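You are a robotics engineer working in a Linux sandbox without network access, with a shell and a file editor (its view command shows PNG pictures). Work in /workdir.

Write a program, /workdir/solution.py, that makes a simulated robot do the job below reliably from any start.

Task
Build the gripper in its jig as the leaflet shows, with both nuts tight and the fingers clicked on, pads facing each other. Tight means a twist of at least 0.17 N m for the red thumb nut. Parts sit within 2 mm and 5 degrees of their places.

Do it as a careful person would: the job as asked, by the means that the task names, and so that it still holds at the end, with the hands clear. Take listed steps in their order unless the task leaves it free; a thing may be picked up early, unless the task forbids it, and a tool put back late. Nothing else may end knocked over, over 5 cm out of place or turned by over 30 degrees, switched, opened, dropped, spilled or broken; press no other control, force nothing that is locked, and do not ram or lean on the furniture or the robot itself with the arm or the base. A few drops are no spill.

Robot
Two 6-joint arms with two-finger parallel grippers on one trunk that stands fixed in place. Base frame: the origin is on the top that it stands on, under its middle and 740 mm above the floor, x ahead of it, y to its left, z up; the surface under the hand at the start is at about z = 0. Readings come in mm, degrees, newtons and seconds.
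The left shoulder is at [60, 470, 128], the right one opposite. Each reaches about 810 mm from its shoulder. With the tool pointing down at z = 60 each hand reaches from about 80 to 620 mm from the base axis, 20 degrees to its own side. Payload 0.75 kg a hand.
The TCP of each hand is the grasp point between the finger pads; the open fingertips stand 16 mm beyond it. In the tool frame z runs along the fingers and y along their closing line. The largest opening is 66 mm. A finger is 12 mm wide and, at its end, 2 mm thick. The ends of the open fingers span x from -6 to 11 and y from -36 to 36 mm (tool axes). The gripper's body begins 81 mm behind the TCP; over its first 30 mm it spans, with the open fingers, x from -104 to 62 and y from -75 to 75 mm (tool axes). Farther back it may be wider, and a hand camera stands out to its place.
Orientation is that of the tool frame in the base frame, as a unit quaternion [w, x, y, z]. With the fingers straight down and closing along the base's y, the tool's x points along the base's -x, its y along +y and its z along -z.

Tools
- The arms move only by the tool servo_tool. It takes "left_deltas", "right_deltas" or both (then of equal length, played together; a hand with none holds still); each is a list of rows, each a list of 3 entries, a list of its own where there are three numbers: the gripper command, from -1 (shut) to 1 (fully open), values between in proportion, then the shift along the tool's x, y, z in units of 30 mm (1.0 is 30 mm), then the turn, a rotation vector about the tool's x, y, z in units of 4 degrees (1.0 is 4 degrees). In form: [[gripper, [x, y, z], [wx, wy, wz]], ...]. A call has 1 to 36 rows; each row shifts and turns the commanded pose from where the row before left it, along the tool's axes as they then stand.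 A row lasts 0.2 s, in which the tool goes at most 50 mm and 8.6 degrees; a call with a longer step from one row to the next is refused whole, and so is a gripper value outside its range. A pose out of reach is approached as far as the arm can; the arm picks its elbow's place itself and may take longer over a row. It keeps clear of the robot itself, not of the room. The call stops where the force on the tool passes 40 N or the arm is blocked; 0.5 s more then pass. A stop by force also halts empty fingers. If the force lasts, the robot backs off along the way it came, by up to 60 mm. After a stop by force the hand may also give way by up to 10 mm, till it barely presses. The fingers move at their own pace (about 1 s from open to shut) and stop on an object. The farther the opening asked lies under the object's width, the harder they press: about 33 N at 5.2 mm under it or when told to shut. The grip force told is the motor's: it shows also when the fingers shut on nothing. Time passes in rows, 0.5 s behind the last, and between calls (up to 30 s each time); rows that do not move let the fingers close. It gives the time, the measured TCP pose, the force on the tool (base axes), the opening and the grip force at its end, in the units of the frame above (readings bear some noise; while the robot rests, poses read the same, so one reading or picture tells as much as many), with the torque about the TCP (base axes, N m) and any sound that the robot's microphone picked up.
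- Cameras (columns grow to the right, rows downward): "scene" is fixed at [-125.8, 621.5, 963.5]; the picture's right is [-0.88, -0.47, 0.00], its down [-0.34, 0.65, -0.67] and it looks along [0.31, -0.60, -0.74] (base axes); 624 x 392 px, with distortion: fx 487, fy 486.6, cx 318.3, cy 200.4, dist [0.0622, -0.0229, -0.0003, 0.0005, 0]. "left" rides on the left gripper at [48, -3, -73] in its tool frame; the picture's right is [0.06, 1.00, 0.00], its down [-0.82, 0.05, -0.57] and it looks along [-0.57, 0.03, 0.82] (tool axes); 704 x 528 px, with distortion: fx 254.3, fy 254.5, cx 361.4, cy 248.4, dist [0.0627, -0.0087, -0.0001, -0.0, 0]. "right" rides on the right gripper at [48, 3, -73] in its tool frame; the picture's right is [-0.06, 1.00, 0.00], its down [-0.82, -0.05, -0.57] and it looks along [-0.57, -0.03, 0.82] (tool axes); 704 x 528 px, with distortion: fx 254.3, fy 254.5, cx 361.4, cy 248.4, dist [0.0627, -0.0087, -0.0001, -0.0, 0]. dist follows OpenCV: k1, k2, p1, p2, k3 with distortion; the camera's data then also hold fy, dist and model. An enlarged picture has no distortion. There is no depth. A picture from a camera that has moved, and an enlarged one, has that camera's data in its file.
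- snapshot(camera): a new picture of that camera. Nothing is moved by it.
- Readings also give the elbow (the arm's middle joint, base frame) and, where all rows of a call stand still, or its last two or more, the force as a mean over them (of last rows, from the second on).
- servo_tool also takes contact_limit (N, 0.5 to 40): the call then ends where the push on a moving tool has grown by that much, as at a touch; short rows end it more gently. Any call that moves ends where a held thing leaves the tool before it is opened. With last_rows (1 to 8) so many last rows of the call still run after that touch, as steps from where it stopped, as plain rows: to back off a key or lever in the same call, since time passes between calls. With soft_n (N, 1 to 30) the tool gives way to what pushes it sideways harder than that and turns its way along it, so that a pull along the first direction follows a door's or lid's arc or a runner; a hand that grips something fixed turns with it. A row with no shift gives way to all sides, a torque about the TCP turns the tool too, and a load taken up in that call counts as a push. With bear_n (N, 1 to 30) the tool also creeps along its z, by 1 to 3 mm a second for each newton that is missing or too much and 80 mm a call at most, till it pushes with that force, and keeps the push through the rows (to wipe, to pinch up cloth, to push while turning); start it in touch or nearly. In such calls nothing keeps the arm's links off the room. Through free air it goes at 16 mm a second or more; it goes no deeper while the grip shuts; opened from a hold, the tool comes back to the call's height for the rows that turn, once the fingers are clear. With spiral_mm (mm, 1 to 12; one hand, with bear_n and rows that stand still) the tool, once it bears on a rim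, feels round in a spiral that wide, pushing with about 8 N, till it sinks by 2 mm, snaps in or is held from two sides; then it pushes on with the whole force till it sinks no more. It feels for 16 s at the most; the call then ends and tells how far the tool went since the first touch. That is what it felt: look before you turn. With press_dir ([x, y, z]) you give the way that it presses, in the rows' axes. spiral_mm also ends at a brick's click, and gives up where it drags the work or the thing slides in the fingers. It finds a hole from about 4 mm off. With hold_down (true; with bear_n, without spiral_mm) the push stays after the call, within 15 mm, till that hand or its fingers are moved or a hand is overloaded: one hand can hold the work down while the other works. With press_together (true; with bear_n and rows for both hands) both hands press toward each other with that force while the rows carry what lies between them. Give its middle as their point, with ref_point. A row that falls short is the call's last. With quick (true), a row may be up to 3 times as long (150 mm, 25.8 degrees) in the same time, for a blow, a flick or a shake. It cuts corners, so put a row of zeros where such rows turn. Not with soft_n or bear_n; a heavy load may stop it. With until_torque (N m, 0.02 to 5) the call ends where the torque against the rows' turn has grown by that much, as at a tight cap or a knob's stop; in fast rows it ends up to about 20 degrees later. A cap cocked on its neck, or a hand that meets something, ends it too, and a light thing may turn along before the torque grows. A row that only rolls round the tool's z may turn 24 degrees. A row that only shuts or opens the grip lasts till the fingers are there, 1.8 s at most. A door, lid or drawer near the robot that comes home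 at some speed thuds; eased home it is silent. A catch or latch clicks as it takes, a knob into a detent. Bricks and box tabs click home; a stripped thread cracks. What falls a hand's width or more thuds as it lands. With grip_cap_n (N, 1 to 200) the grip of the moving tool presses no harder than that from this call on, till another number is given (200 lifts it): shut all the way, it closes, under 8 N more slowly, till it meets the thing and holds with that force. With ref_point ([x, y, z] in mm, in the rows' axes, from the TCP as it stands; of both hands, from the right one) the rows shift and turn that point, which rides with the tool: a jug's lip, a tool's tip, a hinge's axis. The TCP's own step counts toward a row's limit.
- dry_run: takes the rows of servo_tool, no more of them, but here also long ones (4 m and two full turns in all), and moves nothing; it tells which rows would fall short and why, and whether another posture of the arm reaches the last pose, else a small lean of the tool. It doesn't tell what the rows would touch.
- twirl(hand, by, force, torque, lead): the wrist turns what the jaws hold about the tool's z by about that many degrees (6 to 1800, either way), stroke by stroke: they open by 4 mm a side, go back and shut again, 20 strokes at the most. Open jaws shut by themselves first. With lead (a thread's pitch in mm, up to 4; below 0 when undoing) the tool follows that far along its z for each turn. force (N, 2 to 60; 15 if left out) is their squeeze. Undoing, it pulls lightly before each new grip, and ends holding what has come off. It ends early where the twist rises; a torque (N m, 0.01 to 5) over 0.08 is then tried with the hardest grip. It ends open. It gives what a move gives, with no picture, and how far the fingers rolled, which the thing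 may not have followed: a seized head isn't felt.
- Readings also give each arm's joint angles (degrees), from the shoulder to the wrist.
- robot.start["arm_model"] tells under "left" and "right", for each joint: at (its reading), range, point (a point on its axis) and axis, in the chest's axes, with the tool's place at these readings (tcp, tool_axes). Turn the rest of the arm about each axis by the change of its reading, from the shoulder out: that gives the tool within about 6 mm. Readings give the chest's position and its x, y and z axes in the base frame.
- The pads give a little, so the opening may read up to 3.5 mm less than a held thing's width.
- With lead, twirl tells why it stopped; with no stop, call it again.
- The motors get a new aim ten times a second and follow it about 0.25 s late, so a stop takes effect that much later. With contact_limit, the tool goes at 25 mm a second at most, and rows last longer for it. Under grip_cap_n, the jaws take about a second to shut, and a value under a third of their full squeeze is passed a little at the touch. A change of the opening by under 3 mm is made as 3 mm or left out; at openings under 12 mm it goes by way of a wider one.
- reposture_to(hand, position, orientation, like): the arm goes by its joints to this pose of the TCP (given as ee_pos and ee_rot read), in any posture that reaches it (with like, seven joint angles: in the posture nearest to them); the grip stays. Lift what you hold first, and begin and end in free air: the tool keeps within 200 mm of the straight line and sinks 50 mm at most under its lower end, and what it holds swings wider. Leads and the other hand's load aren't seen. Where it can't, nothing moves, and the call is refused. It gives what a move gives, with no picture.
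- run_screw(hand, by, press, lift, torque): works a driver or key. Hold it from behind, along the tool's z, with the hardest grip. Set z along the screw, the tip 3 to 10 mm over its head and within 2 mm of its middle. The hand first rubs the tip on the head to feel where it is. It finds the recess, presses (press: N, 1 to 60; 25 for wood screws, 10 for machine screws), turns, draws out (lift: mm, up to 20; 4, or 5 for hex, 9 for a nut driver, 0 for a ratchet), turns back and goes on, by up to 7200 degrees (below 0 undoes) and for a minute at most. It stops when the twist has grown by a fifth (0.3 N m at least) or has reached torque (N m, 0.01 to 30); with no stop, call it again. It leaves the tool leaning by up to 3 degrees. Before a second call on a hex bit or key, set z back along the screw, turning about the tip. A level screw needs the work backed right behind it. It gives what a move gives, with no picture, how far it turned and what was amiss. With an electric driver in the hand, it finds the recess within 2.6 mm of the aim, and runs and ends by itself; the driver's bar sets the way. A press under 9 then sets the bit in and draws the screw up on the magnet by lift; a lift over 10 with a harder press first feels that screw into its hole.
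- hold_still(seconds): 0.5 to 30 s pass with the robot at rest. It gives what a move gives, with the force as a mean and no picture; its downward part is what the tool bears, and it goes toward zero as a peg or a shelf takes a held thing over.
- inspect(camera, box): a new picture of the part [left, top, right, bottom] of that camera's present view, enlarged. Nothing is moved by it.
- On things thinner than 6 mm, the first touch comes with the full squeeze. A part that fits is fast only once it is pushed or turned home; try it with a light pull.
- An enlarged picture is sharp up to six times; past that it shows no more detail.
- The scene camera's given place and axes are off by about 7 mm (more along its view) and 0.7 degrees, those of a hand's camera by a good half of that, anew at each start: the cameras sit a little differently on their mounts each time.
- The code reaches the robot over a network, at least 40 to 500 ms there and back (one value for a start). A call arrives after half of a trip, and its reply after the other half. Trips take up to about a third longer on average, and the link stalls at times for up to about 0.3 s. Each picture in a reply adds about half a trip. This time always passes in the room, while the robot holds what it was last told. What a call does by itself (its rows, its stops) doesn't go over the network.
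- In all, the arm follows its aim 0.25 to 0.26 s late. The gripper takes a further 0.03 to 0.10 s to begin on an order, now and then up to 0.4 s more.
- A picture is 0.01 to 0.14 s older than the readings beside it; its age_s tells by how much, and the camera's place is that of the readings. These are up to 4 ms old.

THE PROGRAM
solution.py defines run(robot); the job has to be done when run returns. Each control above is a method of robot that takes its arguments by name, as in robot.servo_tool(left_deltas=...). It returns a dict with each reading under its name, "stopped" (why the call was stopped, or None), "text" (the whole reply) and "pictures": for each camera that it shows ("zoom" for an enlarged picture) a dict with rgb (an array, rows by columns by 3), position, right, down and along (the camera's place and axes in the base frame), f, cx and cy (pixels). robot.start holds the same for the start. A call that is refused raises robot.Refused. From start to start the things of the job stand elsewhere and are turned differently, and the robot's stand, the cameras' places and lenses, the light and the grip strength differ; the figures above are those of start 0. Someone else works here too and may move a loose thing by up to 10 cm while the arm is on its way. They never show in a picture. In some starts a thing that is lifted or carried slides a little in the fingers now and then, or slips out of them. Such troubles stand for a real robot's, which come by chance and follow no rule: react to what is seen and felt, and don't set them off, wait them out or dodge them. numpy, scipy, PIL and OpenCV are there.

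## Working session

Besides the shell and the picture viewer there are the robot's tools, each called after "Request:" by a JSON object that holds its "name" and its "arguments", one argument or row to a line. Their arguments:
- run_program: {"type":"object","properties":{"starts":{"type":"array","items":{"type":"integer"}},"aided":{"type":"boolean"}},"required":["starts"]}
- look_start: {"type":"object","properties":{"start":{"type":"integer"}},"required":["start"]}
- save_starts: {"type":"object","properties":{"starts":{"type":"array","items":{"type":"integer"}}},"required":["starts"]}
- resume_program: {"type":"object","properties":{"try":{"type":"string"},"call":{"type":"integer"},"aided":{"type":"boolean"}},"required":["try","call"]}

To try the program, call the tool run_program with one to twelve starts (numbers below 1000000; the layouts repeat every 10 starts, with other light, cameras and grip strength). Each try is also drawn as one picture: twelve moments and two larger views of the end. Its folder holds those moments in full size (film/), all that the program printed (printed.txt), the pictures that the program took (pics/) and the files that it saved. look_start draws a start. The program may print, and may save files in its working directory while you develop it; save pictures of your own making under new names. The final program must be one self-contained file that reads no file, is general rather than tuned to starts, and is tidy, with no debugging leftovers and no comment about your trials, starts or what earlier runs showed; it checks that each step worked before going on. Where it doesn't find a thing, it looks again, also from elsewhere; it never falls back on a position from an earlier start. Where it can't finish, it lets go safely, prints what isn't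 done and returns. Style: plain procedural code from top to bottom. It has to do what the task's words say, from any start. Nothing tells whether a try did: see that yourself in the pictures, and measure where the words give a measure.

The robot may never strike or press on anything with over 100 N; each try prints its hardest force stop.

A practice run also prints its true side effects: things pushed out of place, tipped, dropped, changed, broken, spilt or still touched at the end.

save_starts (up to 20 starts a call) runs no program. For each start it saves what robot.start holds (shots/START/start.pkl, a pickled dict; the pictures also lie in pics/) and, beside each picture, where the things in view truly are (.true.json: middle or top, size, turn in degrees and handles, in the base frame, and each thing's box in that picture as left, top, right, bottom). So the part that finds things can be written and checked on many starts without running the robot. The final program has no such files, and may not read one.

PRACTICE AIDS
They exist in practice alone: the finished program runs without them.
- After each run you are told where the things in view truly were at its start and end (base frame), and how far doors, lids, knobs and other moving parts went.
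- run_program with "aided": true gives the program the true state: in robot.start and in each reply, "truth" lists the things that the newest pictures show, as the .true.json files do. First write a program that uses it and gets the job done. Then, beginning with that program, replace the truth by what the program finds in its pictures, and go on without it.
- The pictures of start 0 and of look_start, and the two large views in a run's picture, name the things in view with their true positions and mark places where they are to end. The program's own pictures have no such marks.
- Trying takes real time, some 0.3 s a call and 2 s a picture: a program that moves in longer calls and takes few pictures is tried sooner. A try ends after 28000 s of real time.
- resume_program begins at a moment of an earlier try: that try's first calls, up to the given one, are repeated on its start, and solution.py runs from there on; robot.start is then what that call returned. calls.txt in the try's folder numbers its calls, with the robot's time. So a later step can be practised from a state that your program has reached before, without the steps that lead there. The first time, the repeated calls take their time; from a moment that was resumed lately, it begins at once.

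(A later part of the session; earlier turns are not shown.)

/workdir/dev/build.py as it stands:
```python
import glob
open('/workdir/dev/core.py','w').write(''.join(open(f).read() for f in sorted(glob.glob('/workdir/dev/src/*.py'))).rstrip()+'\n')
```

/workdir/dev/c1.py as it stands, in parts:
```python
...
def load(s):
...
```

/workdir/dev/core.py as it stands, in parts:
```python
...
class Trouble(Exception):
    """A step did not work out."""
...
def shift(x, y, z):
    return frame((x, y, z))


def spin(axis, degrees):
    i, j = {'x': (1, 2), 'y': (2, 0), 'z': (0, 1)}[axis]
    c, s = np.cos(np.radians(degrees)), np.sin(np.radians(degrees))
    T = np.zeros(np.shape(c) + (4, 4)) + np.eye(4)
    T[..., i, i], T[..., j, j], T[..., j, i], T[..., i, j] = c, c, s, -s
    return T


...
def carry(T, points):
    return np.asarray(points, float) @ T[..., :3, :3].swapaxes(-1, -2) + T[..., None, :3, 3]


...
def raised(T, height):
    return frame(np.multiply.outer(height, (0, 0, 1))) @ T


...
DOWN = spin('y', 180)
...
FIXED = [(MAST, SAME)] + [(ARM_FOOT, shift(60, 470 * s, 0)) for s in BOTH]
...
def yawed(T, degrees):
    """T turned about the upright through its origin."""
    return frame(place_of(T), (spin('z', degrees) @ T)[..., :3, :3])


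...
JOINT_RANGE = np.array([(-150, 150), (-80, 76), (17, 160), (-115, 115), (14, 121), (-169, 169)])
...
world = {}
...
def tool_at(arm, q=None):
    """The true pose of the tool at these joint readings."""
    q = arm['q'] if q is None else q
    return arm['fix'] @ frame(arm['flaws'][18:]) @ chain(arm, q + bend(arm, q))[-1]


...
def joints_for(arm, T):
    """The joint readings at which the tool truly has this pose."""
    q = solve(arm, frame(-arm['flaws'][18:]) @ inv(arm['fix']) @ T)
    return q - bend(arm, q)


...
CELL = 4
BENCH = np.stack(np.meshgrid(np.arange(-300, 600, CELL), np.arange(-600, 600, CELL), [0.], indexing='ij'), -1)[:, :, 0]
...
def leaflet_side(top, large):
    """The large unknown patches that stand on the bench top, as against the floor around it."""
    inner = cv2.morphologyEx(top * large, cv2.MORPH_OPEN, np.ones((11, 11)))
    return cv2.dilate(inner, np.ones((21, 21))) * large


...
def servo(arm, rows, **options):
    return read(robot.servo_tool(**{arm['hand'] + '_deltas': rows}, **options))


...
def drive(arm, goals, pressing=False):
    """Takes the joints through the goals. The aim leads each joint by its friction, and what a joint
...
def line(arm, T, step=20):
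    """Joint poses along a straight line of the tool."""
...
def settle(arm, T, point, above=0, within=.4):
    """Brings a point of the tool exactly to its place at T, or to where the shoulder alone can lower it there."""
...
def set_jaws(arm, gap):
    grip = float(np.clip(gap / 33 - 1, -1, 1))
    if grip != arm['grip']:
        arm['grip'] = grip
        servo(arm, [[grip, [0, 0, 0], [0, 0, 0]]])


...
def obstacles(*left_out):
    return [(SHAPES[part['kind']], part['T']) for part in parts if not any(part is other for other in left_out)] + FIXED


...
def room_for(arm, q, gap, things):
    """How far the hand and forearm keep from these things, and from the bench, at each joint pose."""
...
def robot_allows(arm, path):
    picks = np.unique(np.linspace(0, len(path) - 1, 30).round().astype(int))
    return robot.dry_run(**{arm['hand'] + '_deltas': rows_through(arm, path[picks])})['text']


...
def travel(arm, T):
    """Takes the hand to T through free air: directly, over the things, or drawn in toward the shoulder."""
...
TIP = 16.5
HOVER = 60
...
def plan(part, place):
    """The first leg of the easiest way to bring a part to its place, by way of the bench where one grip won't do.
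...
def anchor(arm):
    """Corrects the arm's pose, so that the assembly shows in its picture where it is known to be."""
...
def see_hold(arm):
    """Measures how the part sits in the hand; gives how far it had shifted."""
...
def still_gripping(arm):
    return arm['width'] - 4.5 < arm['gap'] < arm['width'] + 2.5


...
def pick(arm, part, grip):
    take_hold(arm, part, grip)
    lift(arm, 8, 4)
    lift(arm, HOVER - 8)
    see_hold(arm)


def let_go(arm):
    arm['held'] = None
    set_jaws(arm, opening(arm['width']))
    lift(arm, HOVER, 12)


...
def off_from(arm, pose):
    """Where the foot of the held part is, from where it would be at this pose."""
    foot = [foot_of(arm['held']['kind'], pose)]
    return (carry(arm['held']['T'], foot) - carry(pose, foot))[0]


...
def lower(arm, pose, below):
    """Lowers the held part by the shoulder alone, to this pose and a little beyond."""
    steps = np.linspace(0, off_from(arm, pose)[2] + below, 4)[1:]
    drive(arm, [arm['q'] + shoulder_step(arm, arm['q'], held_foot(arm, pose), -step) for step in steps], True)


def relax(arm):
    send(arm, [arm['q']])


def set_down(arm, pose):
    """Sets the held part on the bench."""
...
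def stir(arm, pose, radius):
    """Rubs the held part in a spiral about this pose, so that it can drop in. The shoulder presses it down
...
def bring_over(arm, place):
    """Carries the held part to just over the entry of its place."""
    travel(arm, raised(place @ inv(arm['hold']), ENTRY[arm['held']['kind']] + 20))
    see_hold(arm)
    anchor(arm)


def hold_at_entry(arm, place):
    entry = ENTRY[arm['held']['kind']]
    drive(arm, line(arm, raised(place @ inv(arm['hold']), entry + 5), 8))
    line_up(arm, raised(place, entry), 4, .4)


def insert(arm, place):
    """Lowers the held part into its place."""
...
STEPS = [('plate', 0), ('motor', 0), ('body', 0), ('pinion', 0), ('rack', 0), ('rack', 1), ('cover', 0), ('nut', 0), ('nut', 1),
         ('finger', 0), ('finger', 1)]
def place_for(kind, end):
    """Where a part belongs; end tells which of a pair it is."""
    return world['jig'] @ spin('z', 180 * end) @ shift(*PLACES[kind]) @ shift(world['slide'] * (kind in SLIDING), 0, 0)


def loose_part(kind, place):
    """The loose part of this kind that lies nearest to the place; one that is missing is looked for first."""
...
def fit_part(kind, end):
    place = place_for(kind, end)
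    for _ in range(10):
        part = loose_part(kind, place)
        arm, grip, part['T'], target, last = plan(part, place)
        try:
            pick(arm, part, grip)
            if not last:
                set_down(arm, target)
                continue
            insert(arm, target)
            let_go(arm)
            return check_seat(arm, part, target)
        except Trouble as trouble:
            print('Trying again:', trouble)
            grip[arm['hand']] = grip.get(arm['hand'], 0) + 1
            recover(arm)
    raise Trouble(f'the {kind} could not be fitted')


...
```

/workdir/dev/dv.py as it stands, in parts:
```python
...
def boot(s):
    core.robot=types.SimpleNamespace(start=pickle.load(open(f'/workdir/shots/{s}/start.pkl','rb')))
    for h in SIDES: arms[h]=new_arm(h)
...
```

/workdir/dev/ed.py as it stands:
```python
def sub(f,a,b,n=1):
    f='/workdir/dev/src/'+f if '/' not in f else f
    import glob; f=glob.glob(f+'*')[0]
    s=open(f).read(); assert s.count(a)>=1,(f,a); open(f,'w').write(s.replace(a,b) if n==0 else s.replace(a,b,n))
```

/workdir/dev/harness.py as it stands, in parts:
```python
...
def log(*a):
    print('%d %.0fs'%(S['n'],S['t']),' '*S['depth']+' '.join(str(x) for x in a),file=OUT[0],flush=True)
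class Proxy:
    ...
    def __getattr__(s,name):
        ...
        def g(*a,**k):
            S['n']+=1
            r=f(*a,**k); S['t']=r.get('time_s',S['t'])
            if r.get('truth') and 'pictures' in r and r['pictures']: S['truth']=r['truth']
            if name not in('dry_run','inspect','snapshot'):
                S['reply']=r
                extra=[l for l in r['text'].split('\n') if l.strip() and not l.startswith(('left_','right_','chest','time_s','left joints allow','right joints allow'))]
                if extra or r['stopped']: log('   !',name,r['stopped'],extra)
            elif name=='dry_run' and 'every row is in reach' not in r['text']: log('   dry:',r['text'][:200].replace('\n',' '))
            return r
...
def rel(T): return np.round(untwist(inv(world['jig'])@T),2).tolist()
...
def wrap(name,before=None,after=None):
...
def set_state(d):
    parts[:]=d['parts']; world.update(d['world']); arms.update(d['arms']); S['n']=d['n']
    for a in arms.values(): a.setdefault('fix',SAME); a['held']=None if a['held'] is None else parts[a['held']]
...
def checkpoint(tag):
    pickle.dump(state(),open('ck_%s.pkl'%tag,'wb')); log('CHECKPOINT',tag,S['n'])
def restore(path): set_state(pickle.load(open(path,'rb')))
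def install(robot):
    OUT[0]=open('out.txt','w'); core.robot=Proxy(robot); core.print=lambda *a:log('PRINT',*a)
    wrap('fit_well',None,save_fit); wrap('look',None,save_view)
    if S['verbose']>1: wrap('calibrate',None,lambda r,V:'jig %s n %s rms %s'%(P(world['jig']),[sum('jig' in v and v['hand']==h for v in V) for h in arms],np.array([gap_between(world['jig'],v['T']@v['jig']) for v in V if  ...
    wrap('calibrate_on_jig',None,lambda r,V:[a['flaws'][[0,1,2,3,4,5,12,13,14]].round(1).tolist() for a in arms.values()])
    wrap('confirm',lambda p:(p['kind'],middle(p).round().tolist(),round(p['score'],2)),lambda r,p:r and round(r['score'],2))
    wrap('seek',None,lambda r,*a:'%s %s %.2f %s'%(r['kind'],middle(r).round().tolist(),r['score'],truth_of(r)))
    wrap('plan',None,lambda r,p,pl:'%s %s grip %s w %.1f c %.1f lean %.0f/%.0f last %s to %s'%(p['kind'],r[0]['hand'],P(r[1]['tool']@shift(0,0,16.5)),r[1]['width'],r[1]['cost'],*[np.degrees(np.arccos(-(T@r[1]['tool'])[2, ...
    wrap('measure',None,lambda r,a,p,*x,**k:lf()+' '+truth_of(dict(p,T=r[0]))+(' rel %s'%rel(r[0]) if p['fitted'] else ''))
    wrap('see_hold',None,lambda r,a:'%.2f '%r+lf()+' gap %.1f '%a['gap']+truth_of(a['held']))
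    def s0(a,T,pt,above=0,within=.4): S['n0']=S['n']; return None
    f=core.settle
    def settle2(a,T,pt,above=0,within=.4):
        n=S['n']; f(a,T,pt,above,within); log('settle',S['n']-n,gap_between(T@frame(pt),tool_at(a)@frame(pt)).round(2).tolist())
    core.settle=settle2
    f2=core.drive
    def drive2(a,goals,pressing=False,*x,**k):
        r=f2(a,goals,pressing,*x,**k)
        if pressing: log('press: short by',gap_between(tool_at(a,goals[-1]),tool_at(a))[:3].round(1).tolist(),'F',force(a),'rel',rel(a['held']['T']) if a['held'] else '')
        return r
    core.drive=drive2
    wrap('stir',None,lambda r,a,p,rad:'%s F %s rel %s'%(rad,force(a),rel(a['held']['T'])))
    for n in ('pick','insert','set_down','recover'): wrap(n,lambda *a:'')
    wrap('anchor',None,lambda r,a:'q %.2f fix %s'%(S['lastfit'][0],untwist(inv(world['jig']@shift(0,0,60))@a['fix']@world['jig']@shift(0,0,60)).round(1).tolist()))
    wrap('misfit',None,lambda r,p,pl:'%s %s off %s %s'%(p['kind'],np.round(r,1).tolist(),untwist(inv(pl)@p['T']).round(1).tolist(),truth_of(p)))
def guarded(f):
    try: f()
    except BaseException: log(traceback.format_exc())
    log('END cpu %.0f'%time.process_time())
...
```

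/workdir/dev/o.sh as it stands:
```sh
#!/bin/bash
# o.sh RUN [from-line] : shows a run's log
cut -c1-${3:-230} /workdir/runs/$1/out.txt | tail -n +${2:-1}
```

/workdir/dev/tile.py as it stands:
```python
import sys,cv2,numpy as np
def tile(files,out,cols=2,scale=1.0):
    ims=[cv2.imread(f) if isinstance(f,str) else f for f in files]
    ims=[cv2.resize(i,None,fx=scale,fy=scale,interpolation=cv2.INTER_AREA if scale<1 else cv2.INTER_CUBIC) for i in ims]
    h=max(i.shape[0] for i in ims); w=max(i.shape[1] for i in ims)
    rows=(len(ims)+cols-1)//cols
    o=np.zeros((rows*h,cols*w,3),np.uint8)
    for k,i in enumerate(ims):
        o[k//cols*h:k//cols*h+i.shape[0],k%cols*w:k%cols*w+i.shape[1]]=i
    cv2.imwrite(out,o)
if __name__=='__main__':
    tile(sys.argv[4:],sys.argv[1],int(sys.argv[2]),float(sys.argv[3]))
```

```bash
cd /workdir; dev/o.sh 025_start0 1 220 | grep -v "press: short"
```

```text
477 0s [('mou', [175.0, -50.0, 46.0], 90.0, 0), ('red', [175.0, 3.0, 88.0], 3.0, 0)]
478 753s roll 81 q [ 77.7  40.   61.5  -2.8  78.4 159.7] lag 0.6 T [-0.38, 0.16, 0.01] F [1.0, -3.0, 9.0] gap 20.7 tip [52.88, -0.08, 89.85]
479 753s [('mou', [175.0, -50.0, 46.0], 90.0, 0), ('red', [175.0, 3.0, 88.0], -77.0, 0)]
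481 758s roll -320 q [  77.8   40.3   61.8   -2.7   77.4 -159.2] lag -0.4 T [0.0, -0.07, 0.09] F [-0.0, -0.0, 2.0] gap 30.0 tip [55.14, 1.01, 85.68]
484 766s roll 320 q [ 77.8  40.6  61.6  -2.6  77.9 159.7] lag 0.7 T [-0.34, 0.21, 0.02] F [1.0, 3.0, 9.0] gap 20.4 tip [54.11, 0.99, 84.5]
485 766s [('mou', [175.0, -50.0, 46.0], 90.0, 0), ('red', [175.0, 3.0, 87.0], -35.0, 0)]
487 771s roll -320 q [  77.8   40.7   61.8   -2.7   77.6 -159.6] lag -0.3 T [0.04, 0.0, 0.0] F [0.0, -1.0, 1.0] gap 30.3 tip [54.31, 1.26, 82.39]
490 779s roll 320 q [ 77.8  41.   61.6  -2.7  77.9 159.6] lag 0.5 T [-0.31, 0.16, 0.04] F [0.0, -0.0, 5.0] gap 20.7 tip [53.63, 0.93, 81.31]
491 779s [('mou', [175.0, -50.0, 46.0], 90.0, 0), ('red', [175.0, 3.0, 86.0], 5.0, 0)]
493 784s roll -320 q [  77.8   41.    61.7   -2.6   77.7 -158.9] lag -0.9 T [-0.13, 0.03, -0.04] F [0.0, -1.0, 1.0] gap 30.0 tip [54.17, 1.02, 80.81]
496 792s roll 320 q [ 77.7  41.   61.8  -2.6  77.8 159.8] lag 0.4 T [-0.06, 0.09, 0.01] F [-0.0, -9.0, 2.0] gap 20.4 tip [53.12, 0.86, 79.62]
497 792s [('mou', [175.0, -50.0, 46.0], 90.0, 0), ('red', [175.0, 3.0, 86.0], 53.0, 0)]
499 796s roll -320 q [  77.8   41.2   61.8   -2.7   77.7 -159.1] lag -1.0 T [-0.18, 0.04, -0.04] F [0.0, 2.0, 2.0] gap 30.3 tip [53.82, 1.23, 78.62]
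502 804s roll 320 q [ 77.8  41.4  61.6  -2.6  77.8 159.7] lag 0.1 T [0.11, 0.19, 0.04] F [-2.0, -7.0, 1.0] gap 20.4 tip [53.77, 1.38, 77.24]
503 804s [('mou', [175.0, -50.0, 46.0], 90.0, 0), ('red', [174.0, 3.0, 85.0], 89.0, 0)]
505 809s roll -320 q [  77.9   41.4   61.8   -2.6   77.  -159.3] lag -1.1 T [0.17, 0.14, -0.05] F [1.0, 4.0, 4.0] gap 30.3 tip [55.94, 2.02, 76.14]
508 819s roll 320 q [ 77.8  41.6  61.6  -2.6  77.3 159.3] lag 0.4 T [-0.27, 0.28, 0.06] F [1.0, 4.0, 2.0] gap 20.4 tip [55.9, 1.63, 76.05]
509 819s [('mou', [174.0, -50.0, 46.0], 90.0, 0), ('red', [174.0, 2.0, 84.0], 132.0, 0)]
511 824s roll -320 q [  78.    41.6   61.6   -2.5   77.3 -159. ] lag -1.2 T [0.01, 0.17, -0.06] F [1.0, 7.0, 6.0] gap 30.3 tip [56.2, 2.64, 76.06]
514 835s roll 320 q [ 77.8  41.6  61.5  -2.7  77.6 159.5] lag 0.4 T [0.13, 0.15, 0.07] F [-0.0, -6.0, 0.0] gap 20.4 tip [54.8, 1.25, 76.04]
515 835s [('mou', [175.0, -50.0, 46.0], 90.0, 0), ('red', [175.0, 3.0, 83.0], 177.0, 0)]
517 840s roll -320 q [  78.    41.5   61.8   -2.6   77.2 -159. ] lag -1.1 T [-0.1, 0.19, -0.05] F [-0.0, 5.0, 6.0] gap 30.3 tip [55.69, 3.04, 76.16]
520 848s    ! servo_tool stopped in row 15 (right hand): the torque grew by the amount asked; the commanded pose is now the measured one ['stopped in row 15 (right hand): the torque grew by the amount asked; the commande
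520 848s roll 320 q [77.9 41.3 62.  -2.5 78.4 38. ] lag 0.0 T [0.36, 0.08, -0.14] F [-1.0, -5.0, -1.0] gap 20.0 tip [50.23, 3.92, 76.31]
521 848s [('mou', [175.0, -50.0, 46.0], 90.0, 0), ('red', [175.0, 3.0, 82.0], -11.0, 0)]
521 848s CHECKPOINT snug 521
523 852s roll -137 q [ 77.8  41.4  61.8  -2.5  78.4 -99.5] lag 0.1 T [-0.17, 0.11, -0.02] F [0.0, 4.0, 1.0] gap 30.0 tip [50.98, 2.93, 76.35]
525 854s roll 4 q [ 77.9  41.4  61.8  -2.5  78.1 -97.1] lag 1.7 T [-0.18, 0.16, 0.19] F [2.0, 5.0, 2.0] gap 20.4 tip [52.06, 2.98, 76.34]
526 854s roll 4 q [ 77.9  41.4  61.8  -2.4  78.1 -93.6] lag 2.2 T [-0.19, 0.14, 0.24] F [1.0, 4.0, 0.0] gap 20.4 tip [52.18, 3.0, 76.34]
527 855s roll 4 q [ 77.9  41.4  61.8  -2.5  78.  -89.7] lag 2.4 T [-0.21, 0.15, 0.28] F [2.0, 3.0, -0.0] gap 20.4 tip [52.38, 2.97, 76.33]
528 856s roll 4 q [ 77.9  41.4  61.8  -2.4  78.  -85.6] lag 2.2 T [-0.17, 0.2, 0.3] F [3.0, 8.0, 1.0] gap 20.4 tip [52.49, 2.99, 76.34]
529 856s [('mou', [175.0, -50.0, 46.0], 90.0, 0), ('red', [175.0, 3.0, 82.0], -25.0, 0)]
530 857s roll 4 q [ 77.9  41.3  61.9  -2.5  77.8 -81.4] lag 2.0 T [-0.13, 0.14, 0.27] F [1.0, 5.0, 0.0] gap 20.7 tip [52.62, 2.75, 76.22]
531 858s roll 4 q [ 77.9  41.4  61.8  -2.3  78.  -77.6] lag 2.2 T [-0.03, -0.03, 0.29] F [0.0, -1.0, -0.0] gap 20.7 tip [52.82, 3.3, 76.54]
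532 858s roll 4 q [ 77.9  41.4  61.8  -2.7  78.  -73.5] lag 2.1 T [-0.04, 0.04, 0.26] F [0.0, 3.0, 0.0] gap 20.7 tip [52.78, 2.81, 76.6]
533 859s roll 4 q [ 77.9  41.3  61.9  -2.5  77.7 -69.1] lag 1.7 T [-0.12, -0.07, 0.2] F [1.0, 6.0, 1.0] gap 20.7 tip [53.03, 2.94, 76.41]
534 859s [('mou', [175.0, -51.0, 46.0], 90.0, 0), ('red', [175.0, 2.0, 83.0], -28.0, 0)]
535 860s roll 4 q [ 77.9  41.4  61.8  -2.6  77.9 -65. ] lag 1.7 T [-0.11, -0.06, 0.15] F [2.0, 8.0, -1.0] gap 20.7 tip [53.0, 2.53, 76.4]
536 861s roll 4 q [ 77.9  41.4  61.7  -2.7  78.  -60.7] lag 1.3 T [0.4, -0.02, 0.11] F [-0.0, -4.0, 0.0] gap 20.4 tip [52.88, 2.2, 76.89]
537 862s roll 4 q [ 77.9  41.4  61.7  -2.7  77.9 -57.3] lag 2.0 T [0.05, -0.02, 0.23] F [2.0, 2.0, 1.0] gap 20.4 tip [52.99, 2.1, 76.88]
538 863s roll 4 q [ 77.8  41.5  61.6  -2.6  78.  -53.8] lag 2.4 T [-0.13, 0.08, 0.27] F [3.0, 7.0, -1.0] gap 20.4 tip [52.88, 1.92, 76.89]
539 863s [('mou', [175.0, -51.0, 46.0], 90.0, 0), ('red', [175.0, 2.0, 83.0], -29.0, 0)]
540 864s roll 4 q [ 77.8  41.4  61.7  -2.8  77.9 -49.7] lag 2.3 T [0.03, -0.01, 0.31] F [3.0, 5.0, -0.0] gap 20.4 tip [52.89, 1.47, 76.96]
541 864s roll 4 q [ 77.8  41.4  61.8  -2.6  77.8 -45.7] lag 2.3 T [0.2, -0.03, 0.25] F [2.0, 4.0, -0.0] gap 20.7 tip [52.92, 1.31, 76.87]
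542 865s roll 4 q [ 77.8  41.4  61.7  -2.7  78.  -41.2] lag 1.9 T [0.26, -0.11, 0.22] F [2.0, 3.0, -1.0] gap 20.7 tip [52.57, 1.0, 76.86]
543 866s roll 4 q [ 77.7  41.4  61.8  -2.6  78.  -37.5] lag 2.1 T [0.28, -0.14, 0.21] F [2.0, 2.0, -0.0] gap 20.7 tip [52.18, 1.15, 76.78]
544 866s [('mou', [175.0, -50.0, 46.0], 90.0, 0), ('red', [175.0, 3.0, 82.0], -31.0, 0)]
544 866s END cpu 4
```

```bash
cd /workdir/dev; cat > src/j_nuts.py <<'E'


# ---------------------------------------------------------------- the nuts

ROLL = np.eye(6)[5]
NUT_GRIP = dict(tool=shift(0, 0, 5) @ DOWN @ shift(0, 0, -TIP), width=22)


def roll(arm, angle, step=22, **options):
    """Rolls the wrist alone to this angle."""
    turn = angle - arm['aim'][5]
    n = int(abs(turn) / step) + 1
    reply = servo(arm, [[arm['grip'], [0, 0, 0], [0, 0, turn / n / 4]]] * n, **options)
    arm['aim'] = arm['q'] if reply['stopped'] else arm['aim'] + turn * ROLL
    return reply


def free_roll(arm, nut, place):
    """The nut's pose at the start of the longest stroke that the wrist can make there, and the stroke's length."""
    q = joints_for(arm, place @ NUT_GRIP['tool'])
    path = q + np.outer(np.arange(-160, 161, 5) - q[5], ROLL)
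    for margin in (10, 16, 22, 28):
        clear = (room_for(arm, path, 32, FIXED)[0] > margin) & (np.minimum(*room_for(arm, path, 32, obstacles(nut))) > 1)
        stroke = max((run[clear[run]] for run in np.split(np.arange(len(path)), np.flatnonzero(~clear))), key=len)
        if len(stroke) > 12 and 'every row is in reach' in robot_allows(arm, path[stroke]):
            return yawed(place, q[5] - path[stroke[0], 5]), 5 * (len(stroke) - 1)
    raise Trouble('no room to turn the nut')


def start_nut(arm, place):
    """Sets the held nut on its stud and gives it a first turn."""
    start, stroke = free_roll(arm, arm['held'], place)
    bring_over(arm, start)
    hold_at_entry(arm, start)
    lower(arm, start, -2.5)
    stir(arm, start, 1.5)
    see_hold(arm)
    if norm(off_from(arm, start)[:2]) > 2.5:
        raise Trouble('the nut is not on its stud')
    roll(arm, arm['aim'][5] + stroke, 12, until_torque=.1)
    relax(arm)
    let_go(arm)


def run_nut_down(arm, nut, place):
    """Turns a nut that is on its stud, stroke by stroke, till the wrist feels that it is tight."""
    start, stroke = free_roll(arm, nut, place)
    tool = start @ NUT_GRIP['tool']
    travel(arm, raised(tool, HOVER - 15))
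    set_jaws(arm, 66)
    anchor(arm)
    set_jaws(arm, 31)
    drive(arm, line(arm, raised(tool, 8), 12))
    low, snug, arm['width'] = joints_for(arm, tool)[5], 0, NUT_GRIP['width']
    for _ in range(3000 // stroke + 5):
        settle(arm, tool, (0, 0, TIP), within=.8)
        set_jaws(arm, 0)
        if not still_gripping(arm):
            break
        if snug and tighten(arm, low) > TIGHT:
            return let_go(arm)
        snug = snug + 1 if roll(arm, low + stroke, 16, until_torque=.1)['stopped'] else 0
        set_jaws(arm, 31)
        roll(arm, low)
    let_go(arm)
    raise Trouble('the nut does not come tight')


TIGHT = .23  # N m as read, which includes the wrist's own friction


def tighten(arm, low):
    """Turns on in small steps; gives the greatest torque felt."""
    peak = 0
    for angle in low + np.arange(5, 61, 5):
        peak = max(peak, roll(arm, angle)[arm['hand'] + '_torque'][2])
        if peak > .31:
            break
    relax(arm)
    return peak
E
python - <<'E'
from ed import sub
sub('k',"""            insert(arm, target)
            let_go(arm)
""","""            if kind == 'nut':
                start_nut(arm, target)
                run_nut_down(arm, part, target)
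            else:
                insert(arm, target)
                let_go(arm)
""")
sub('/workdir/dev/harness.py',"    wrap('anchor',","""    wrap('free_roll',None,lambda r,*a:r[1]); wrap('tighten',None,lambda r,a,l:'%.2f q6 %.0f'%(r,a['q'][5]-l))
    wrap('roll',None,lambda r,a,ang,step=22,**k:None if not k and abs(step-22)<1 and a['grip']>-1 else 'q6 %.0f T %.2f gap %.1f tip %s'%(a['q'][5],r[a['hand']+'_torque'][2],a['gap'],rel(tool_at(a)@shift(0,0,16.5))[:3]))
    wrap('anchor',""")
sub('/workdir/dev/harness.py',"log('   !',name,r['stopped'],extra)","log('   !',name,r['stopped'] and r['stopped'][:110],[e[:150] for e in extra if e!=r['stopped']])")
E
python build.py; cd ..; cat > solution.py <<'E'
import sys; sys.path.insert(0,'/workdir/dev')
from harness import *
def main():
    restore('/workdir/runs/020_start0/ck_6.pkl')
    for i,(kind,end) in list(enumerate(STEPS))[7:9]:
        core.fit_part(kind,end); checkpoint(str(i))
    place=place_for('finger',0)
    for i in range(4):
        part=loose_part('finger',place)
        arm,grip,part['T'],target,last=core.plan(part,place)
        core.pick(arm,part,grip)
        if last: break
        core.set_down(arm,target)
    checkpoint('picked')
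    core.insert(arm,target); checkpoint('in')
def run(robot):
    install(robot); guarded(main)
E
```

```text
(no output)
```

Request:
{"name": "resume_program", "arguments": {
  "try": "020_start0",
  "call": 441,
  "aided": true
}}

```text
start 0: the program ran to its end; ended at 906 s after 148 calls; force stops 0; side effects: none; picture: runs/026_start0/film.png
truly, at the start (base frame, mm): mounting plate middle [264.0, 153.0, 36.0], turned 24.0 degrees; gripper motor middle [152.0, 218.0, 28.0], turned 4.0 degrees; gripper body middle [258.0, -181.0, 22.0], turned 180.0 degrees; brass pinion middle [104.0, -9.0, 10.0], turned -82.0 degrees; slotted cover middle [113.0, -267.0, 4.0], turned -120.0 degrees; toothed rack middle [20.0, 181.0, 16.0], turned -27.0 degrees; toothed rack middle [6.0, -165.0, 16.0], turned 57.0 degrees; red thumb nut middle [313.0, -299.0, 7.0], turned -98.0 degrees; gripper finger middle [-8.0, -246.0, 6.0], turned 170.0 degrees; red thumb nut middle [238.0, -75.0, 7.0], turned -178.0 degrees; gripper finger middle [85.0, 80.0, 6.0], turned -131.0 degrees; gripper leaflet middle [468.0, -69.0, 133.0], turned -92.0 degrees
truly, at the end (base frame, mm): mounting plate middle [175.0, -50.0, 46.0], turned 90.0 degrees; gripper motor middle [175.0, -51.0, 47.0], turned 90.0 degrees; gripper body middle [174.0, -50.0, 45.0], turned -90.0 degrees; brass pinion middle [175.0, -50.0, 67.0], turned 35.0 degrees; slotted cover middle [174.0, -50.0, 72.0], turned -90.0 degrees; toothed rack middle [190.0, -50.0, 73.0], turned 90.0 degrees; toothed rack middle [159.0, -51.0, 73.0], turned -90.0 degrees; red thumb nut middle [313.0, -299.0, 7.0], turned -98.0 degrees; gripper finger middle [-8.0, -246.0, 6.0], turned 170.0 degrees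; red thumb nut middle [162.0, -5.0, 86.0], turned 126.0 degrees; gripper finger middle [85.0, 80.0, 6.0], turned -131.0 degrees; yellow plug middle [166.0, 555.0, 7.0], turned -90.0 degrees; gripper leaflet middle [475.0, -72.0, 133.0], turned -90.0 degrees
```

```bash
cd /workdir; dev/o.sh 026_start0 1 170 | grep -v "settle"
```

```text
441 0s plan -> nut right grip [0.0, 0.0, 7.0, 180.0, 0.0, 0.0] w 22.0 c 1.2 lean 0/0 last True to [176.4, 3.0, 74.5, 0.0, 0.0, 179.5] cpu 20
441 0s pick 
445 705s  measure -> q 0.88 d [-0.4, 0.3, 2.0, -0.0, 0.2, -0.6] est-truth [0.3 0.1 2. ] yaw -178.0 tilt 0 
450 711s  measure -> q 0.87 d [0.4, 0.0, 0.0, 0.0, 0.1, 0.0] est-truth [0.7 0.1 2. ] yaw -178.0 tilt 0 
461 726s  see_hold -> 0.51 q 0.91 d [0.1, 0.3, 0.3, -0.2, 0.1, -0.0] gap 20.7 est-truth [ 1.  -0.4  1.9] yaw -178.0 tilt 0 
462 726s free_roll -> 320 
467 734s see_hold -> 0.19 q 0.92 d [-0.0, -0.1, -0.1, -0.4, 0.3, -0.0] gap 20.7 est-truth [ 0.4 -0.4  1.7] yaw 62.0 tilt 1 
468 734s anchor -> q 0.72 fix [-0.3, -0.2, -0.7, 0.3, -0.2, -0.0] 
475 746s see_hold -> 0.11 q 0.92 d [-0.0, -0.1, 0.1, -0.1, 0.1, 0.0] gap 20.7 est-truth [ 1.5 -0.8  1.3] yaw 62.0 tilt 0 
476 748s press: short by [0.4, 0.1, 5.5] F [-1.0, -4.0, 9.0] rel [52.72, -0.29, 82.56, 0.84, -0.35, 148.73]
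477 754s  press: short by [0.4, 0.0, 4.0] F [-0.0, -6.0, 6.0] rel [52.78, -0.41, 82.55, 0.96, -0.25, 148.58]
477 754s stir -> 1.5 F [-0.0, -6.0, 6.0] rel [52.78, -0.41, 82.55, 0.96, -0.25, 148.58] 
478 754s see_hold -> 0.19 q 0.92 d [0.0, 0.0, -0.0, 0.6, -0.3, -0.0] gap 20.7 est-truth [ 1.6 -0.2  1.5] yaw 63.0 tilt 0 
479 758s     ! servo_tool None ['right hand out of reach, approached as far as the arm can: row 14 (row 14: joint 6 at its end (1 is at the shoulder); short by 1.0 mm and
479 758s roll -> q6 175 T 0.07 gap 20.7 tip [53.53, -0.28, 89.1] 
483 770s     dry: right hand would fall short: row 1, 2, 3, 4, 5, 6, 7, 8, 9, 10 (row 1: joint 6 at its end (1 is at the shoulder); short by 60.0 mm and 105.0 degrees; an
484 770s     dry: right hand would fall short: row 1, 2, 3, 4, 5, 6, 7, 8, 9, 10 (row 1: joint 6 at its end (1 is at the shoulder); short by 60.0 mm and 105.0 degrees; an
485 770s     dry: right hand would fall short: row 1, 2, 3, 4, 5, 6, 7, 8, 9, 10 (row 1: joint 6 at its end (1 is at the shoulder); short by 60.0 mm and 105.0 degrees; an
486 770s     dry: right hand would fall short: row 1, 2, 3, 4, 5, 6, 7, 8, 9, 10 (row 1: joint 6 at its end (1 is at the shoulder); short by 60.0 mm and 105.0 degrees; an
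486 770s  free_roll TROUBLE no room to turn the nut
486 770s PRINT Trying again: no room to turn the nut
486 770s recover 
488 775s     ! servo_tool None ['right hand out of reach, approached as far as the arm can: row 4 (row 4: joint 6 at its end (1 is at the shoulder); short by 1.0 mm and 8
488 775s plan -> nut left grip [0.0, 0.0, 7.0, 180.0, 0.0, 0.0] w 22.0 c 1.2 lean 2/0 last True to [176.4, 3.0, 74.5, 0.0, 0.0, 89.5] cpu 11
488 775s pick 
489 775s     dry: right hand would fall short: row 1, 2, 3, 4 (row 1: joint 6 at its end (1 is at the shoulder); short by 1.0 mm and 22.0 degrees; another posture of the 
490 775s     dry: right hand would fall short: row 1, 2, 3, 4, 5, 6, 7 (row 1: joint 6 at its end (1 is at the shoulder); short by 1.0 mm and 22.0 degrees; another postur
491 775s     dry: right hand would fall short: row 1, 2, 3, 4, 5, 8, 9, 10, 11, 12, 13, 14 (row 1: joint 6 at its end (1 is at the shoulder); short by 1.0 mm and 22.0 deg
492 775s     dry: right hand would fall short: row 1, 2, 3, 4, 5, 6, 8, 9, 10, 11, 12, 13, 14, 15, 16, 17 (row 1: joint 6 at its end (1 is at the shoulder); short by 1.0 
493 775s     dry: right hand would fall short: row 1, 2, 3, 4, 5, 6, 7, 8, 9, 10, 11, 12, 13, 14, 15, 16, 17, 18, 19, 20, 21, 22 (row 1: joint 6 at its end (1 is at the s
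494 775s     dry: right hand would fall short: row 1, 2, 3, 4, 5, 6, 7, 8, 9, 10, 11 (row 1: joint 6 at its end (1 is at the shoulder); short by 1.0 mm and 22.0 degrees; 
495 775s     dry: right hand would fall short: row 1, 2, 3, 4, 5, 6, 7, 8, 9, 10, 11, 12, 13, 14, 15 (row 1: joint 6 at its end (1 is at the shoulder); short by 1.0 mm an
496 775s     dry: right hand would fall short: row 1, 2, 3, 4, 5, 6, 7, 8, 9, 10 (row 1: joint 6 at its end (1 is at the shoulder); short by 1.0 mm and 22.0 degrees; anot
497 775s     dry: right hand would fall short: row 1, 2, 3, 4, 5, 6, 7, 8, 9, 10, 11, 12, 13 (row 1: joint 6 at its end (1 is at the shoulder); short by 1.0 mm and 22.0 d
497 775s  pick TROUBLE no clear way for the hand
497 775s PRINT Trying again: no clear way for the hand
497 775s recover 
499 789s plan -> nut left grip [0.0, 0.0, 7.0, 0.0, 180.0, 0.0] w 22.0 c 1.2 lean 2/0 last True to [176.4, 3.0, 74.5, -0.0, -0.0, -90.5] cpu 10
499 789s pick 
500 789s     dry: left hand would fall short: row 26, 27, 28, 29, 30 (row 26: the arm would meet the other arm; short by 7.0 mm and 1.0 degrees; no clear posture reaches 
501 789s     dry: left hand would fall short: row 23, 24, 25, 26, 27, 30 (row 23: the arm would meet the other arm; short by 20.0 mm and 3.0 degrees; no clear posture rea
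502 789s     dry: left hand would fall short: row 23, 24, 25, 26, 27, 28, 29, 30 (row 23: the arm would meet the other arm; short by 25.0 mm and 4.0 degrees; no clear pos
503 789s     dry: left hand would fall short: row 23, 24, 25, 26, 27 (row 23: the arm would meet the other arm; short by 23.0 mm and 4.0 degrees; no clear posture reaches
504 789s     dry: left hand would fall short: row 23, 24, 25, 26, 27, 28, 29 (row 23: the arm would meet the other arm; short by 3.0 mm and 0.0 degrees; no clear posture 
505 789s     dry: left hand would fall short: row 19, 20, 21, 22, 23, 24, 25, 26, 27, 28, 29, 30 (row 19: the arm would meet the other arm; short by 10.0 mm and 2.0 degre
506 789s     dry: left hand would fall short: row 20, 21, 22, 23, 24, 25, 26, 27, 28, 29, 30 (row 20: the arm would meet the other arm; short by 18.0 mm and 0.0 degrees; 
507 789s     dry: left hand would fall short: row 23, 24, 25, 26, 27, 28, 29, 30 (row 23: the arm would meet the other arm; short by 23.0 mm and 2.0 degrees; no clear pos
508 789s     dry: left hand would fall short: row 21, 22, 23, 24, 25, 26, 27, 28, 29, 30 (row 21: the arm would meet the other arm; short by 9.0 mm and 0.0 degrees; no cl
508 789s  pick TROUBLE no clear way for the hand
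508 789s PRINT Trying again: no clear way for the hand
508 789s recover 
510 803s plan -> nut right grip [0.0, 0.0, 7.0, 0.0, 180.0, 0.0] w 22.0 c 1.2 lean 2/0 last True to [176.4, 3.0, 74.5, 0.0, 0.0, -0.5] cpu 10
510 803s pick 
511 803s     dry: right hand would fall short: row 1, 2, 3, 4 (row 1: joint 6 at its end (1 is at the shoulder); short by 4.0 mm and 22.0 degrees; another posture of the 
512 803s     dry: right hand would fall short: row 1, 2, 3, 4 (row 1: joint 6 at its end (1 is at the shoulder); short by 4.0 mm and 22.0 degrees; another posture of the 
513 803s     dry: right hand would fall short: row 1, 2, 3, 4, 5 (row 1: joint 6 at its end (1 is at the shoulder); short by 4.0 mm and 22.0 degrees; another posture of t
514 803s     dry: right hand would fall short: row 1, 2, 3, 4, 5, 6, 7 (row 1: joint 6 at its end (1 is at the shoulder); short by 4.0 mm and 22.0 degrees; another postur
515 803s     dry: right hand would fall short: row 1, 2, 3, 4, 5, 6 (row 1: joint 6 at its end (1 is at the shoulder); short by 4.0 mm and 22.0 degrees; another posture o
516 803s     dry: right hand would fall short: row 1, 2, 3, 4, 5, 6, 7, 8 (row 1: joint 6 at its end (1 is at the shoulder); short by 4.0 mm and 22.0 degrees; another pos
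517 803s     dry: right hand would fall short: row 1, 2, 3, 4, 5, 6, 7, 8, 9, 10, 11 (row 1: joint 6 at its end (1 is at the shoulder); short by 4.0 mm and 22.0 degrees; 
518 803s     dry: right hand would fall short: row 1, 2, 3, 4, 5, 6, 7, 8, 9 (row 1: joint 6 at its end (1 is at the shoulder); short by 4.0 mm and 22.0 degrees; another 
519 803s     dry: right hand would fall short: row 1, 2, 3, 4, 5, 6, 7, 8, 9, 10, 11 (row 1: joint 6 at its end (1 is at the shoulder); short by 4.0 mm and 22.0 degrees; 
519 803s  pick TROUBLE no clear way for the hand
519 803s PRINT Trying again: no clear way for the hand
519 803s recover 
521 816s     ! servo_tool None ['right hand out of reach, approached as far as the arm can: row 1 (row 1: joint 6 at its end (1 is at the shoulder); short by 1.0 mm and 7
521 816s plan -> nut right grip [-0.6, 0.0, 7.1, -179.0, -0.0, 18.8] w 22.0 c 1.2 lean 10/12 last True to [176.4, 3.0, 74.5, -0.0, -0.0, -90.5] cpu 10
521 816s pick 
525 834s  measure -> q 0.44 d [-9.1, -6.5, -0.2, -0.0, -0.0, 2.6] est-truth [ 1.8 -2.1  7.8] yaw 126.0 tilt 90 
525 834s  pick TROUBLE the nut is not where it was
525 834s PRINT Trying again: the nut is not where it was
525 834s recover 
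541 852s  confirm ('nut', [402.0, -283.0, 11.0], np.float64(0.35))
589 906s  seek TROUBLE a nut is nowhere to be seen
589 906s Traceback (most recent call last):
  File "/workdir/dev/harness.py", line 106, in guarded
    try: f()
         ~^^
  File "solution.py", line 6, in main
    core.fit_part(kind,end); checkpoint(str(i))
    ~~~~~~~~~~~~~^^^^^^^^^^
  File "/workdir/dev/core.py", line 1593, in fit_part
    part = loose_part(kind, place)
  File "/workdir/dev/core.py", line 1559, in loose_part
    seek(kind, [look(arm)], rests_of(kind))
    ~~~~^^^^^^^^^^^^^^^^^^^^^^^^^^^^^^^^^^^
  File "/workdir/dev/harness.py", line 42, in g
    try: r=f(*a,**k)
           ~^^^^^^^^
  File "/workdir/dev/core.py", line 1202, in seek
    raise Trouble(f'a {kind} is nowhere to be seen')
core.Trouble: a nut is nowhere to be seen

589 906s END cpu 81
```

```bash
cd /workdir/dev; python - <<'E'
from ed import sub
sub('j_nuts',"def free_roll(arm, nut, place):","def free_roll(arm, nut, place, tool):")
sub('j_nuts',"joints_for(arm, place @ NUT_GRIP['tool'])","joints_for(arm, place @ tool)")
sub('j_nuts',"free_roll(arm, arm['held'], place)","free_roll(arm, arm['held'], place, inv(arm['hold']))")
sub('j_nuts',"free_roll(arm, nut, place)\n    tool = start @ NUT_GRIP['tool']","free_roll(arm, nut, place, NUT_GRIP)\n    tool = start @ NUT_GRIP")
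sub('j_nuts',"NUT_GRIP = dict(tool=shift(0, 0, 5) @ DOWN @ shift(0, 0, -TIP), width=22)","NUT_GRIP = shift(0, 0, 5) @ DOWN @ shift(0, 0, -TIP)")
sub('j_nuts',"0, NUT_GRIP['width']","0, 22")
sub('j_nuts',"    turn = angle - arm['aim'][5]\n","    turn = np.clip(angle, *JOINT_RANGE[5]) - arm['aim'][5]\n")
E
python build.py; cat > t9.py <<'E'
from harness import *
import dv
ims=[]
for run,s in(('019_start0',0),('019_start5',5)):
    dv.boot(s)
    set_state(pickle.load(open(f'/workdir/runs/{run}/ck_survey.pkl','rb')))
    im=np.dstack([world['bare']*120,world['off bench']*70,world['heights']*.9]).astype(np.uint8)
    import json
    d=json.load(open(f'/workdir/shots/{s}/pics/000_scene.true.json')); d=d['things'] if isinstance(d,dict) else d
    t=[t for t in d if 'leaflet' in t['name']][0]; print(t)
    im=cv2.resize(im,None,fx=3,fy=3,interpolation=0)
    c=carry(shift(*t['centre'])@spin('z',t['yaw']),[(210,96,0),(210,-96,0),(-210,-96,0),(-210,96,0)])
    cv2.polylines(im,[((c-BENCH[0,0])[:,1::-1]/CELL*3).astype(np.int32)],True,(255,255,255))
    ims.append(im[::-1,::-1][:520])
cv2.imwrite('/workdir/v/a.png',np.vstack(ims))
E
OPENBLAS_NUM_THREADS=1 python t9.py; cd ..; python - <<'E'
import json
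for s in range(10):
    d=json.load(open(f'/workdir/shots/{s}/pics/000_scene.true.json')); d=d['things'] if isinstance(d,dict) else d
    print(s,[(t['centre'],t['yaw']) for t in d if 'leaflet' in t['name']], max(t['centre'][0] for t in d if 'leaflet' not in t['name']))
E
```

```text
{'name': 'gripper leaflet', 'centre': [468.0, -69.0, 133.0], 'size': [420.0, 193.0, 265.0], 'yaw': -92.0, 'tilt': 0, 'foot_top_z': [0.0, 265.0], 'box': [146, 61, 314, 264]}
0 [([468.0, -69.0, 133.0], -92.0)] 313.0
1 [([480.0, -43.0, 133.0], -90.0)] 292.0
2 [] 265.0
3 [] 253.0
4 [([473.0, -150.0, 133.0], -94.0)] 287.0
5 [] 266.0
6 [] 272.0
7 [] 289.0
8 [] 297.0
9 [([491.0, -69.0, 133.0], -82.0)] 328.0Traceback (most recent call last):
  File "/workdir/dev/t9.py", line 10, in <module>
    t=[t for t in d if 'leaflet' in t['name']][0]; print(t)
      ~~~~~~~~~~~~~~~~~~~~~~~~~~~~~~~~~~~~~~~~^^^
IndexError: list index out of range
```

View /workdir/v/a.png

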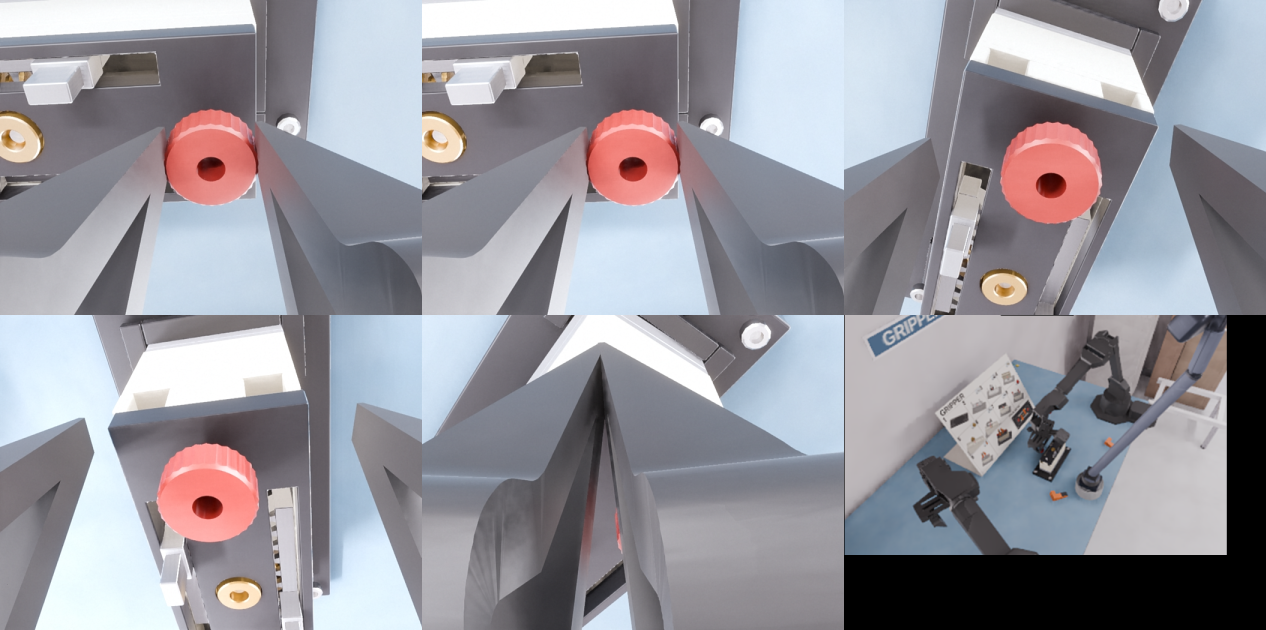

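```bash
cd /workdir/dev; python - <<'E'
import json,glob
for s in range(10):
    L={(tuple(t['centre']),t['yaw']) for f in glob.glob(f'/workdir/shots/{s}/pics/*.true.json') for d in [json.load(open(f))] for t in (d['things'] if isinstance(d,dict) else d) if 'leaflet' in t['name']}
    print(s,L)
E
sed -i "s/    t=\[t for t in d if 'leaflet' in t\['name'\]\]\[0\]; print(t)/    t=[t for f in glob.glob(f'\/workdir\/runs\/{run}\/views\/*.pkl')[:40] for t in pickle.load(open(f,'rb'))['truth'] or [] if 'leaflet' in t['name']][0]; print(t)/; s/import dv/import dv,glob/" t9.py; OPENBLAS_NUM_THREADS=1 python t9.py
```

```text
0 {((468.0, -69.0, 133.0), -92.0)}
1 {((480.0, -43.0, 133.0), -90.0)}
2 set()
3 set()
4 {((473.0, -150.0, 133.0), -94.0)}
5 set()
6 set()
7 set()
8 set()
9 {((491.0, -69.0, 133.0), -82.0)}
{'name': 'gripper leaflet', 'centre': [468.0, -69.0, 133.0], 'size': [420.0, 193.0, 265.0], 'yaw': -92.0, 'tilt': 0, 'foot_top_z': [0.0, 265.0]}
{'name': 'gripper leaflet', 'centre': [-194.0, -100.0, 133.0], 'size': [420.0, 193.0, 265.0], 'yaw': 91.0, 'tilt': 0, 'foot_top_z': [0.0, 265.0]}
```

View /workdir/v/a.png

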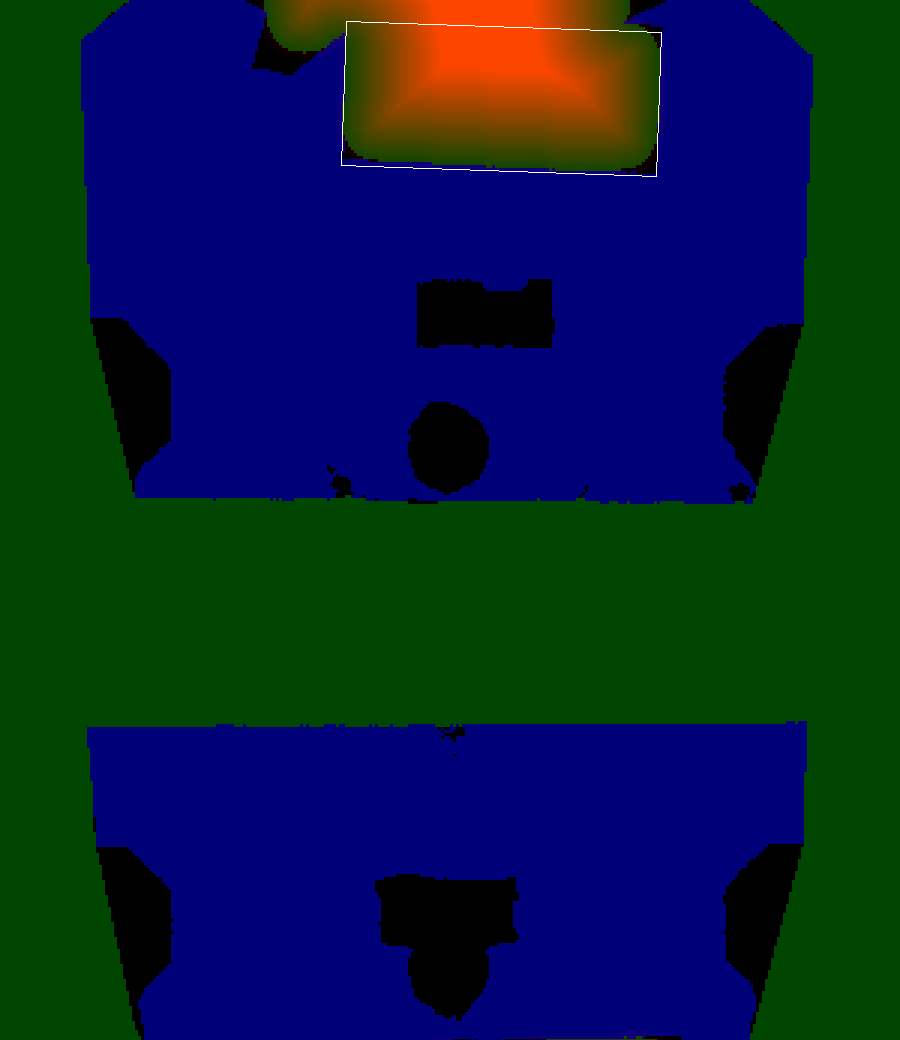

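```bash
cd /workdir/dev; python - <<'E'
from ed import sub
sub('f',"""    large = cv2.dilate(large, np.ones((5, 5)))
    world['heights'] = np.minimum(2 * CELL * cv2.distanceTransform(large, cv2.DIST_L2, 5), 280) * leaflet_side(top, large)
""","""    leaflet = leaflet_side(top, cv2.dilate(large, np.ones((5, 5))))
    slope = 2 * CELL * cv2.distanceTransform(cv2.dilate(leaflet, np.ones((1, 71))), cv2.DIST_L2, 5)
    world['heights'] = np.minimum(slope, 280) * cv2.dilate(leaflet, np.ones((1, 13)))
""")
E
python build.py
```

```text
(no output)
```

Request:
{"name": "resume_program", "arguments": {
  "try": "020_start0",
  "call": 441,
  "aided": true
}}

```text
start 0: the program ran to its end; ended at 904 s after 135 calls; force stops 0; side effects: none; picture: runs/027_start0/film.png
truly, at the start (base frame, mm): mounting plate middle [264.0, 153.0, 36.0], turned 24.0 degrees; gripper motor middle [152.0, 218.0, 28.0], turned 4.0 degrees; gripper body middle [258.0, -181.0, 22.0], turned 180.0 degrees; brass pinion middle [104.0, -9.0, 10.0], turned -82.0 degrees; slotted cover middle [113.0, -267.0, 4.0], turned -120.0 degrees; toothed rack middle [20.0, 181.0, 16.0], turned -27.0 degrees; toothed rack middle [6.0, -165.0, 16.0], turned 57.0 degrees; red thumb nut middle [313.0, -299.0, 7.0], turned -98.0 degrees; gripper finger middle [-8.0, -246.0, 6.0], turned 170.0 degrees; red thumb nut middle [238.0, -75.0, 7.0], turned -178.0 degrees; gripper finger middle [85.0, 80.0, 6.0], turned -131.0 degrees; gripper leaflet middle [468.0, -69.0, 133.0], turned -92.0 degrees
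truly, at the end (base frame, mm): mounting plate middle [189.0, -32.0, 50.0], turned 92.0 degrees; gripper motor middle [189.0, -32.0, 50.0], turned 92.0 degrees; gripper body middle [189.0, -32.0, 49.0], turned -88.0 degrees; brass pinion middle [188.0, -33.0, 70.0], turned 37.0 degrees; slotted cover middle [188.0, -33.0, 75.0], turned -88.0 degrees; toothed rack middle [203.0, -32.0, 77.0], turned 92.0 degrees; toothed rack middle [173.0, -34.0, 76.0], turned -88.0 degrees; gripper finger middle [-8.0, -246.0, 6.0], turned 170.0 degrees; red thumb nut middle [186.0, 19.0, 94.0], turned 80.0 degrees; gripper finger middle [85.0, 80.0, 6.0], turned -131.0 degrees; gripper leaflet middle [468.0, -69.0, 133.0], turned -92.0 degrees; yellow plug middle [166.0, 555.0, 7.0], turned -90.0 degrees
```

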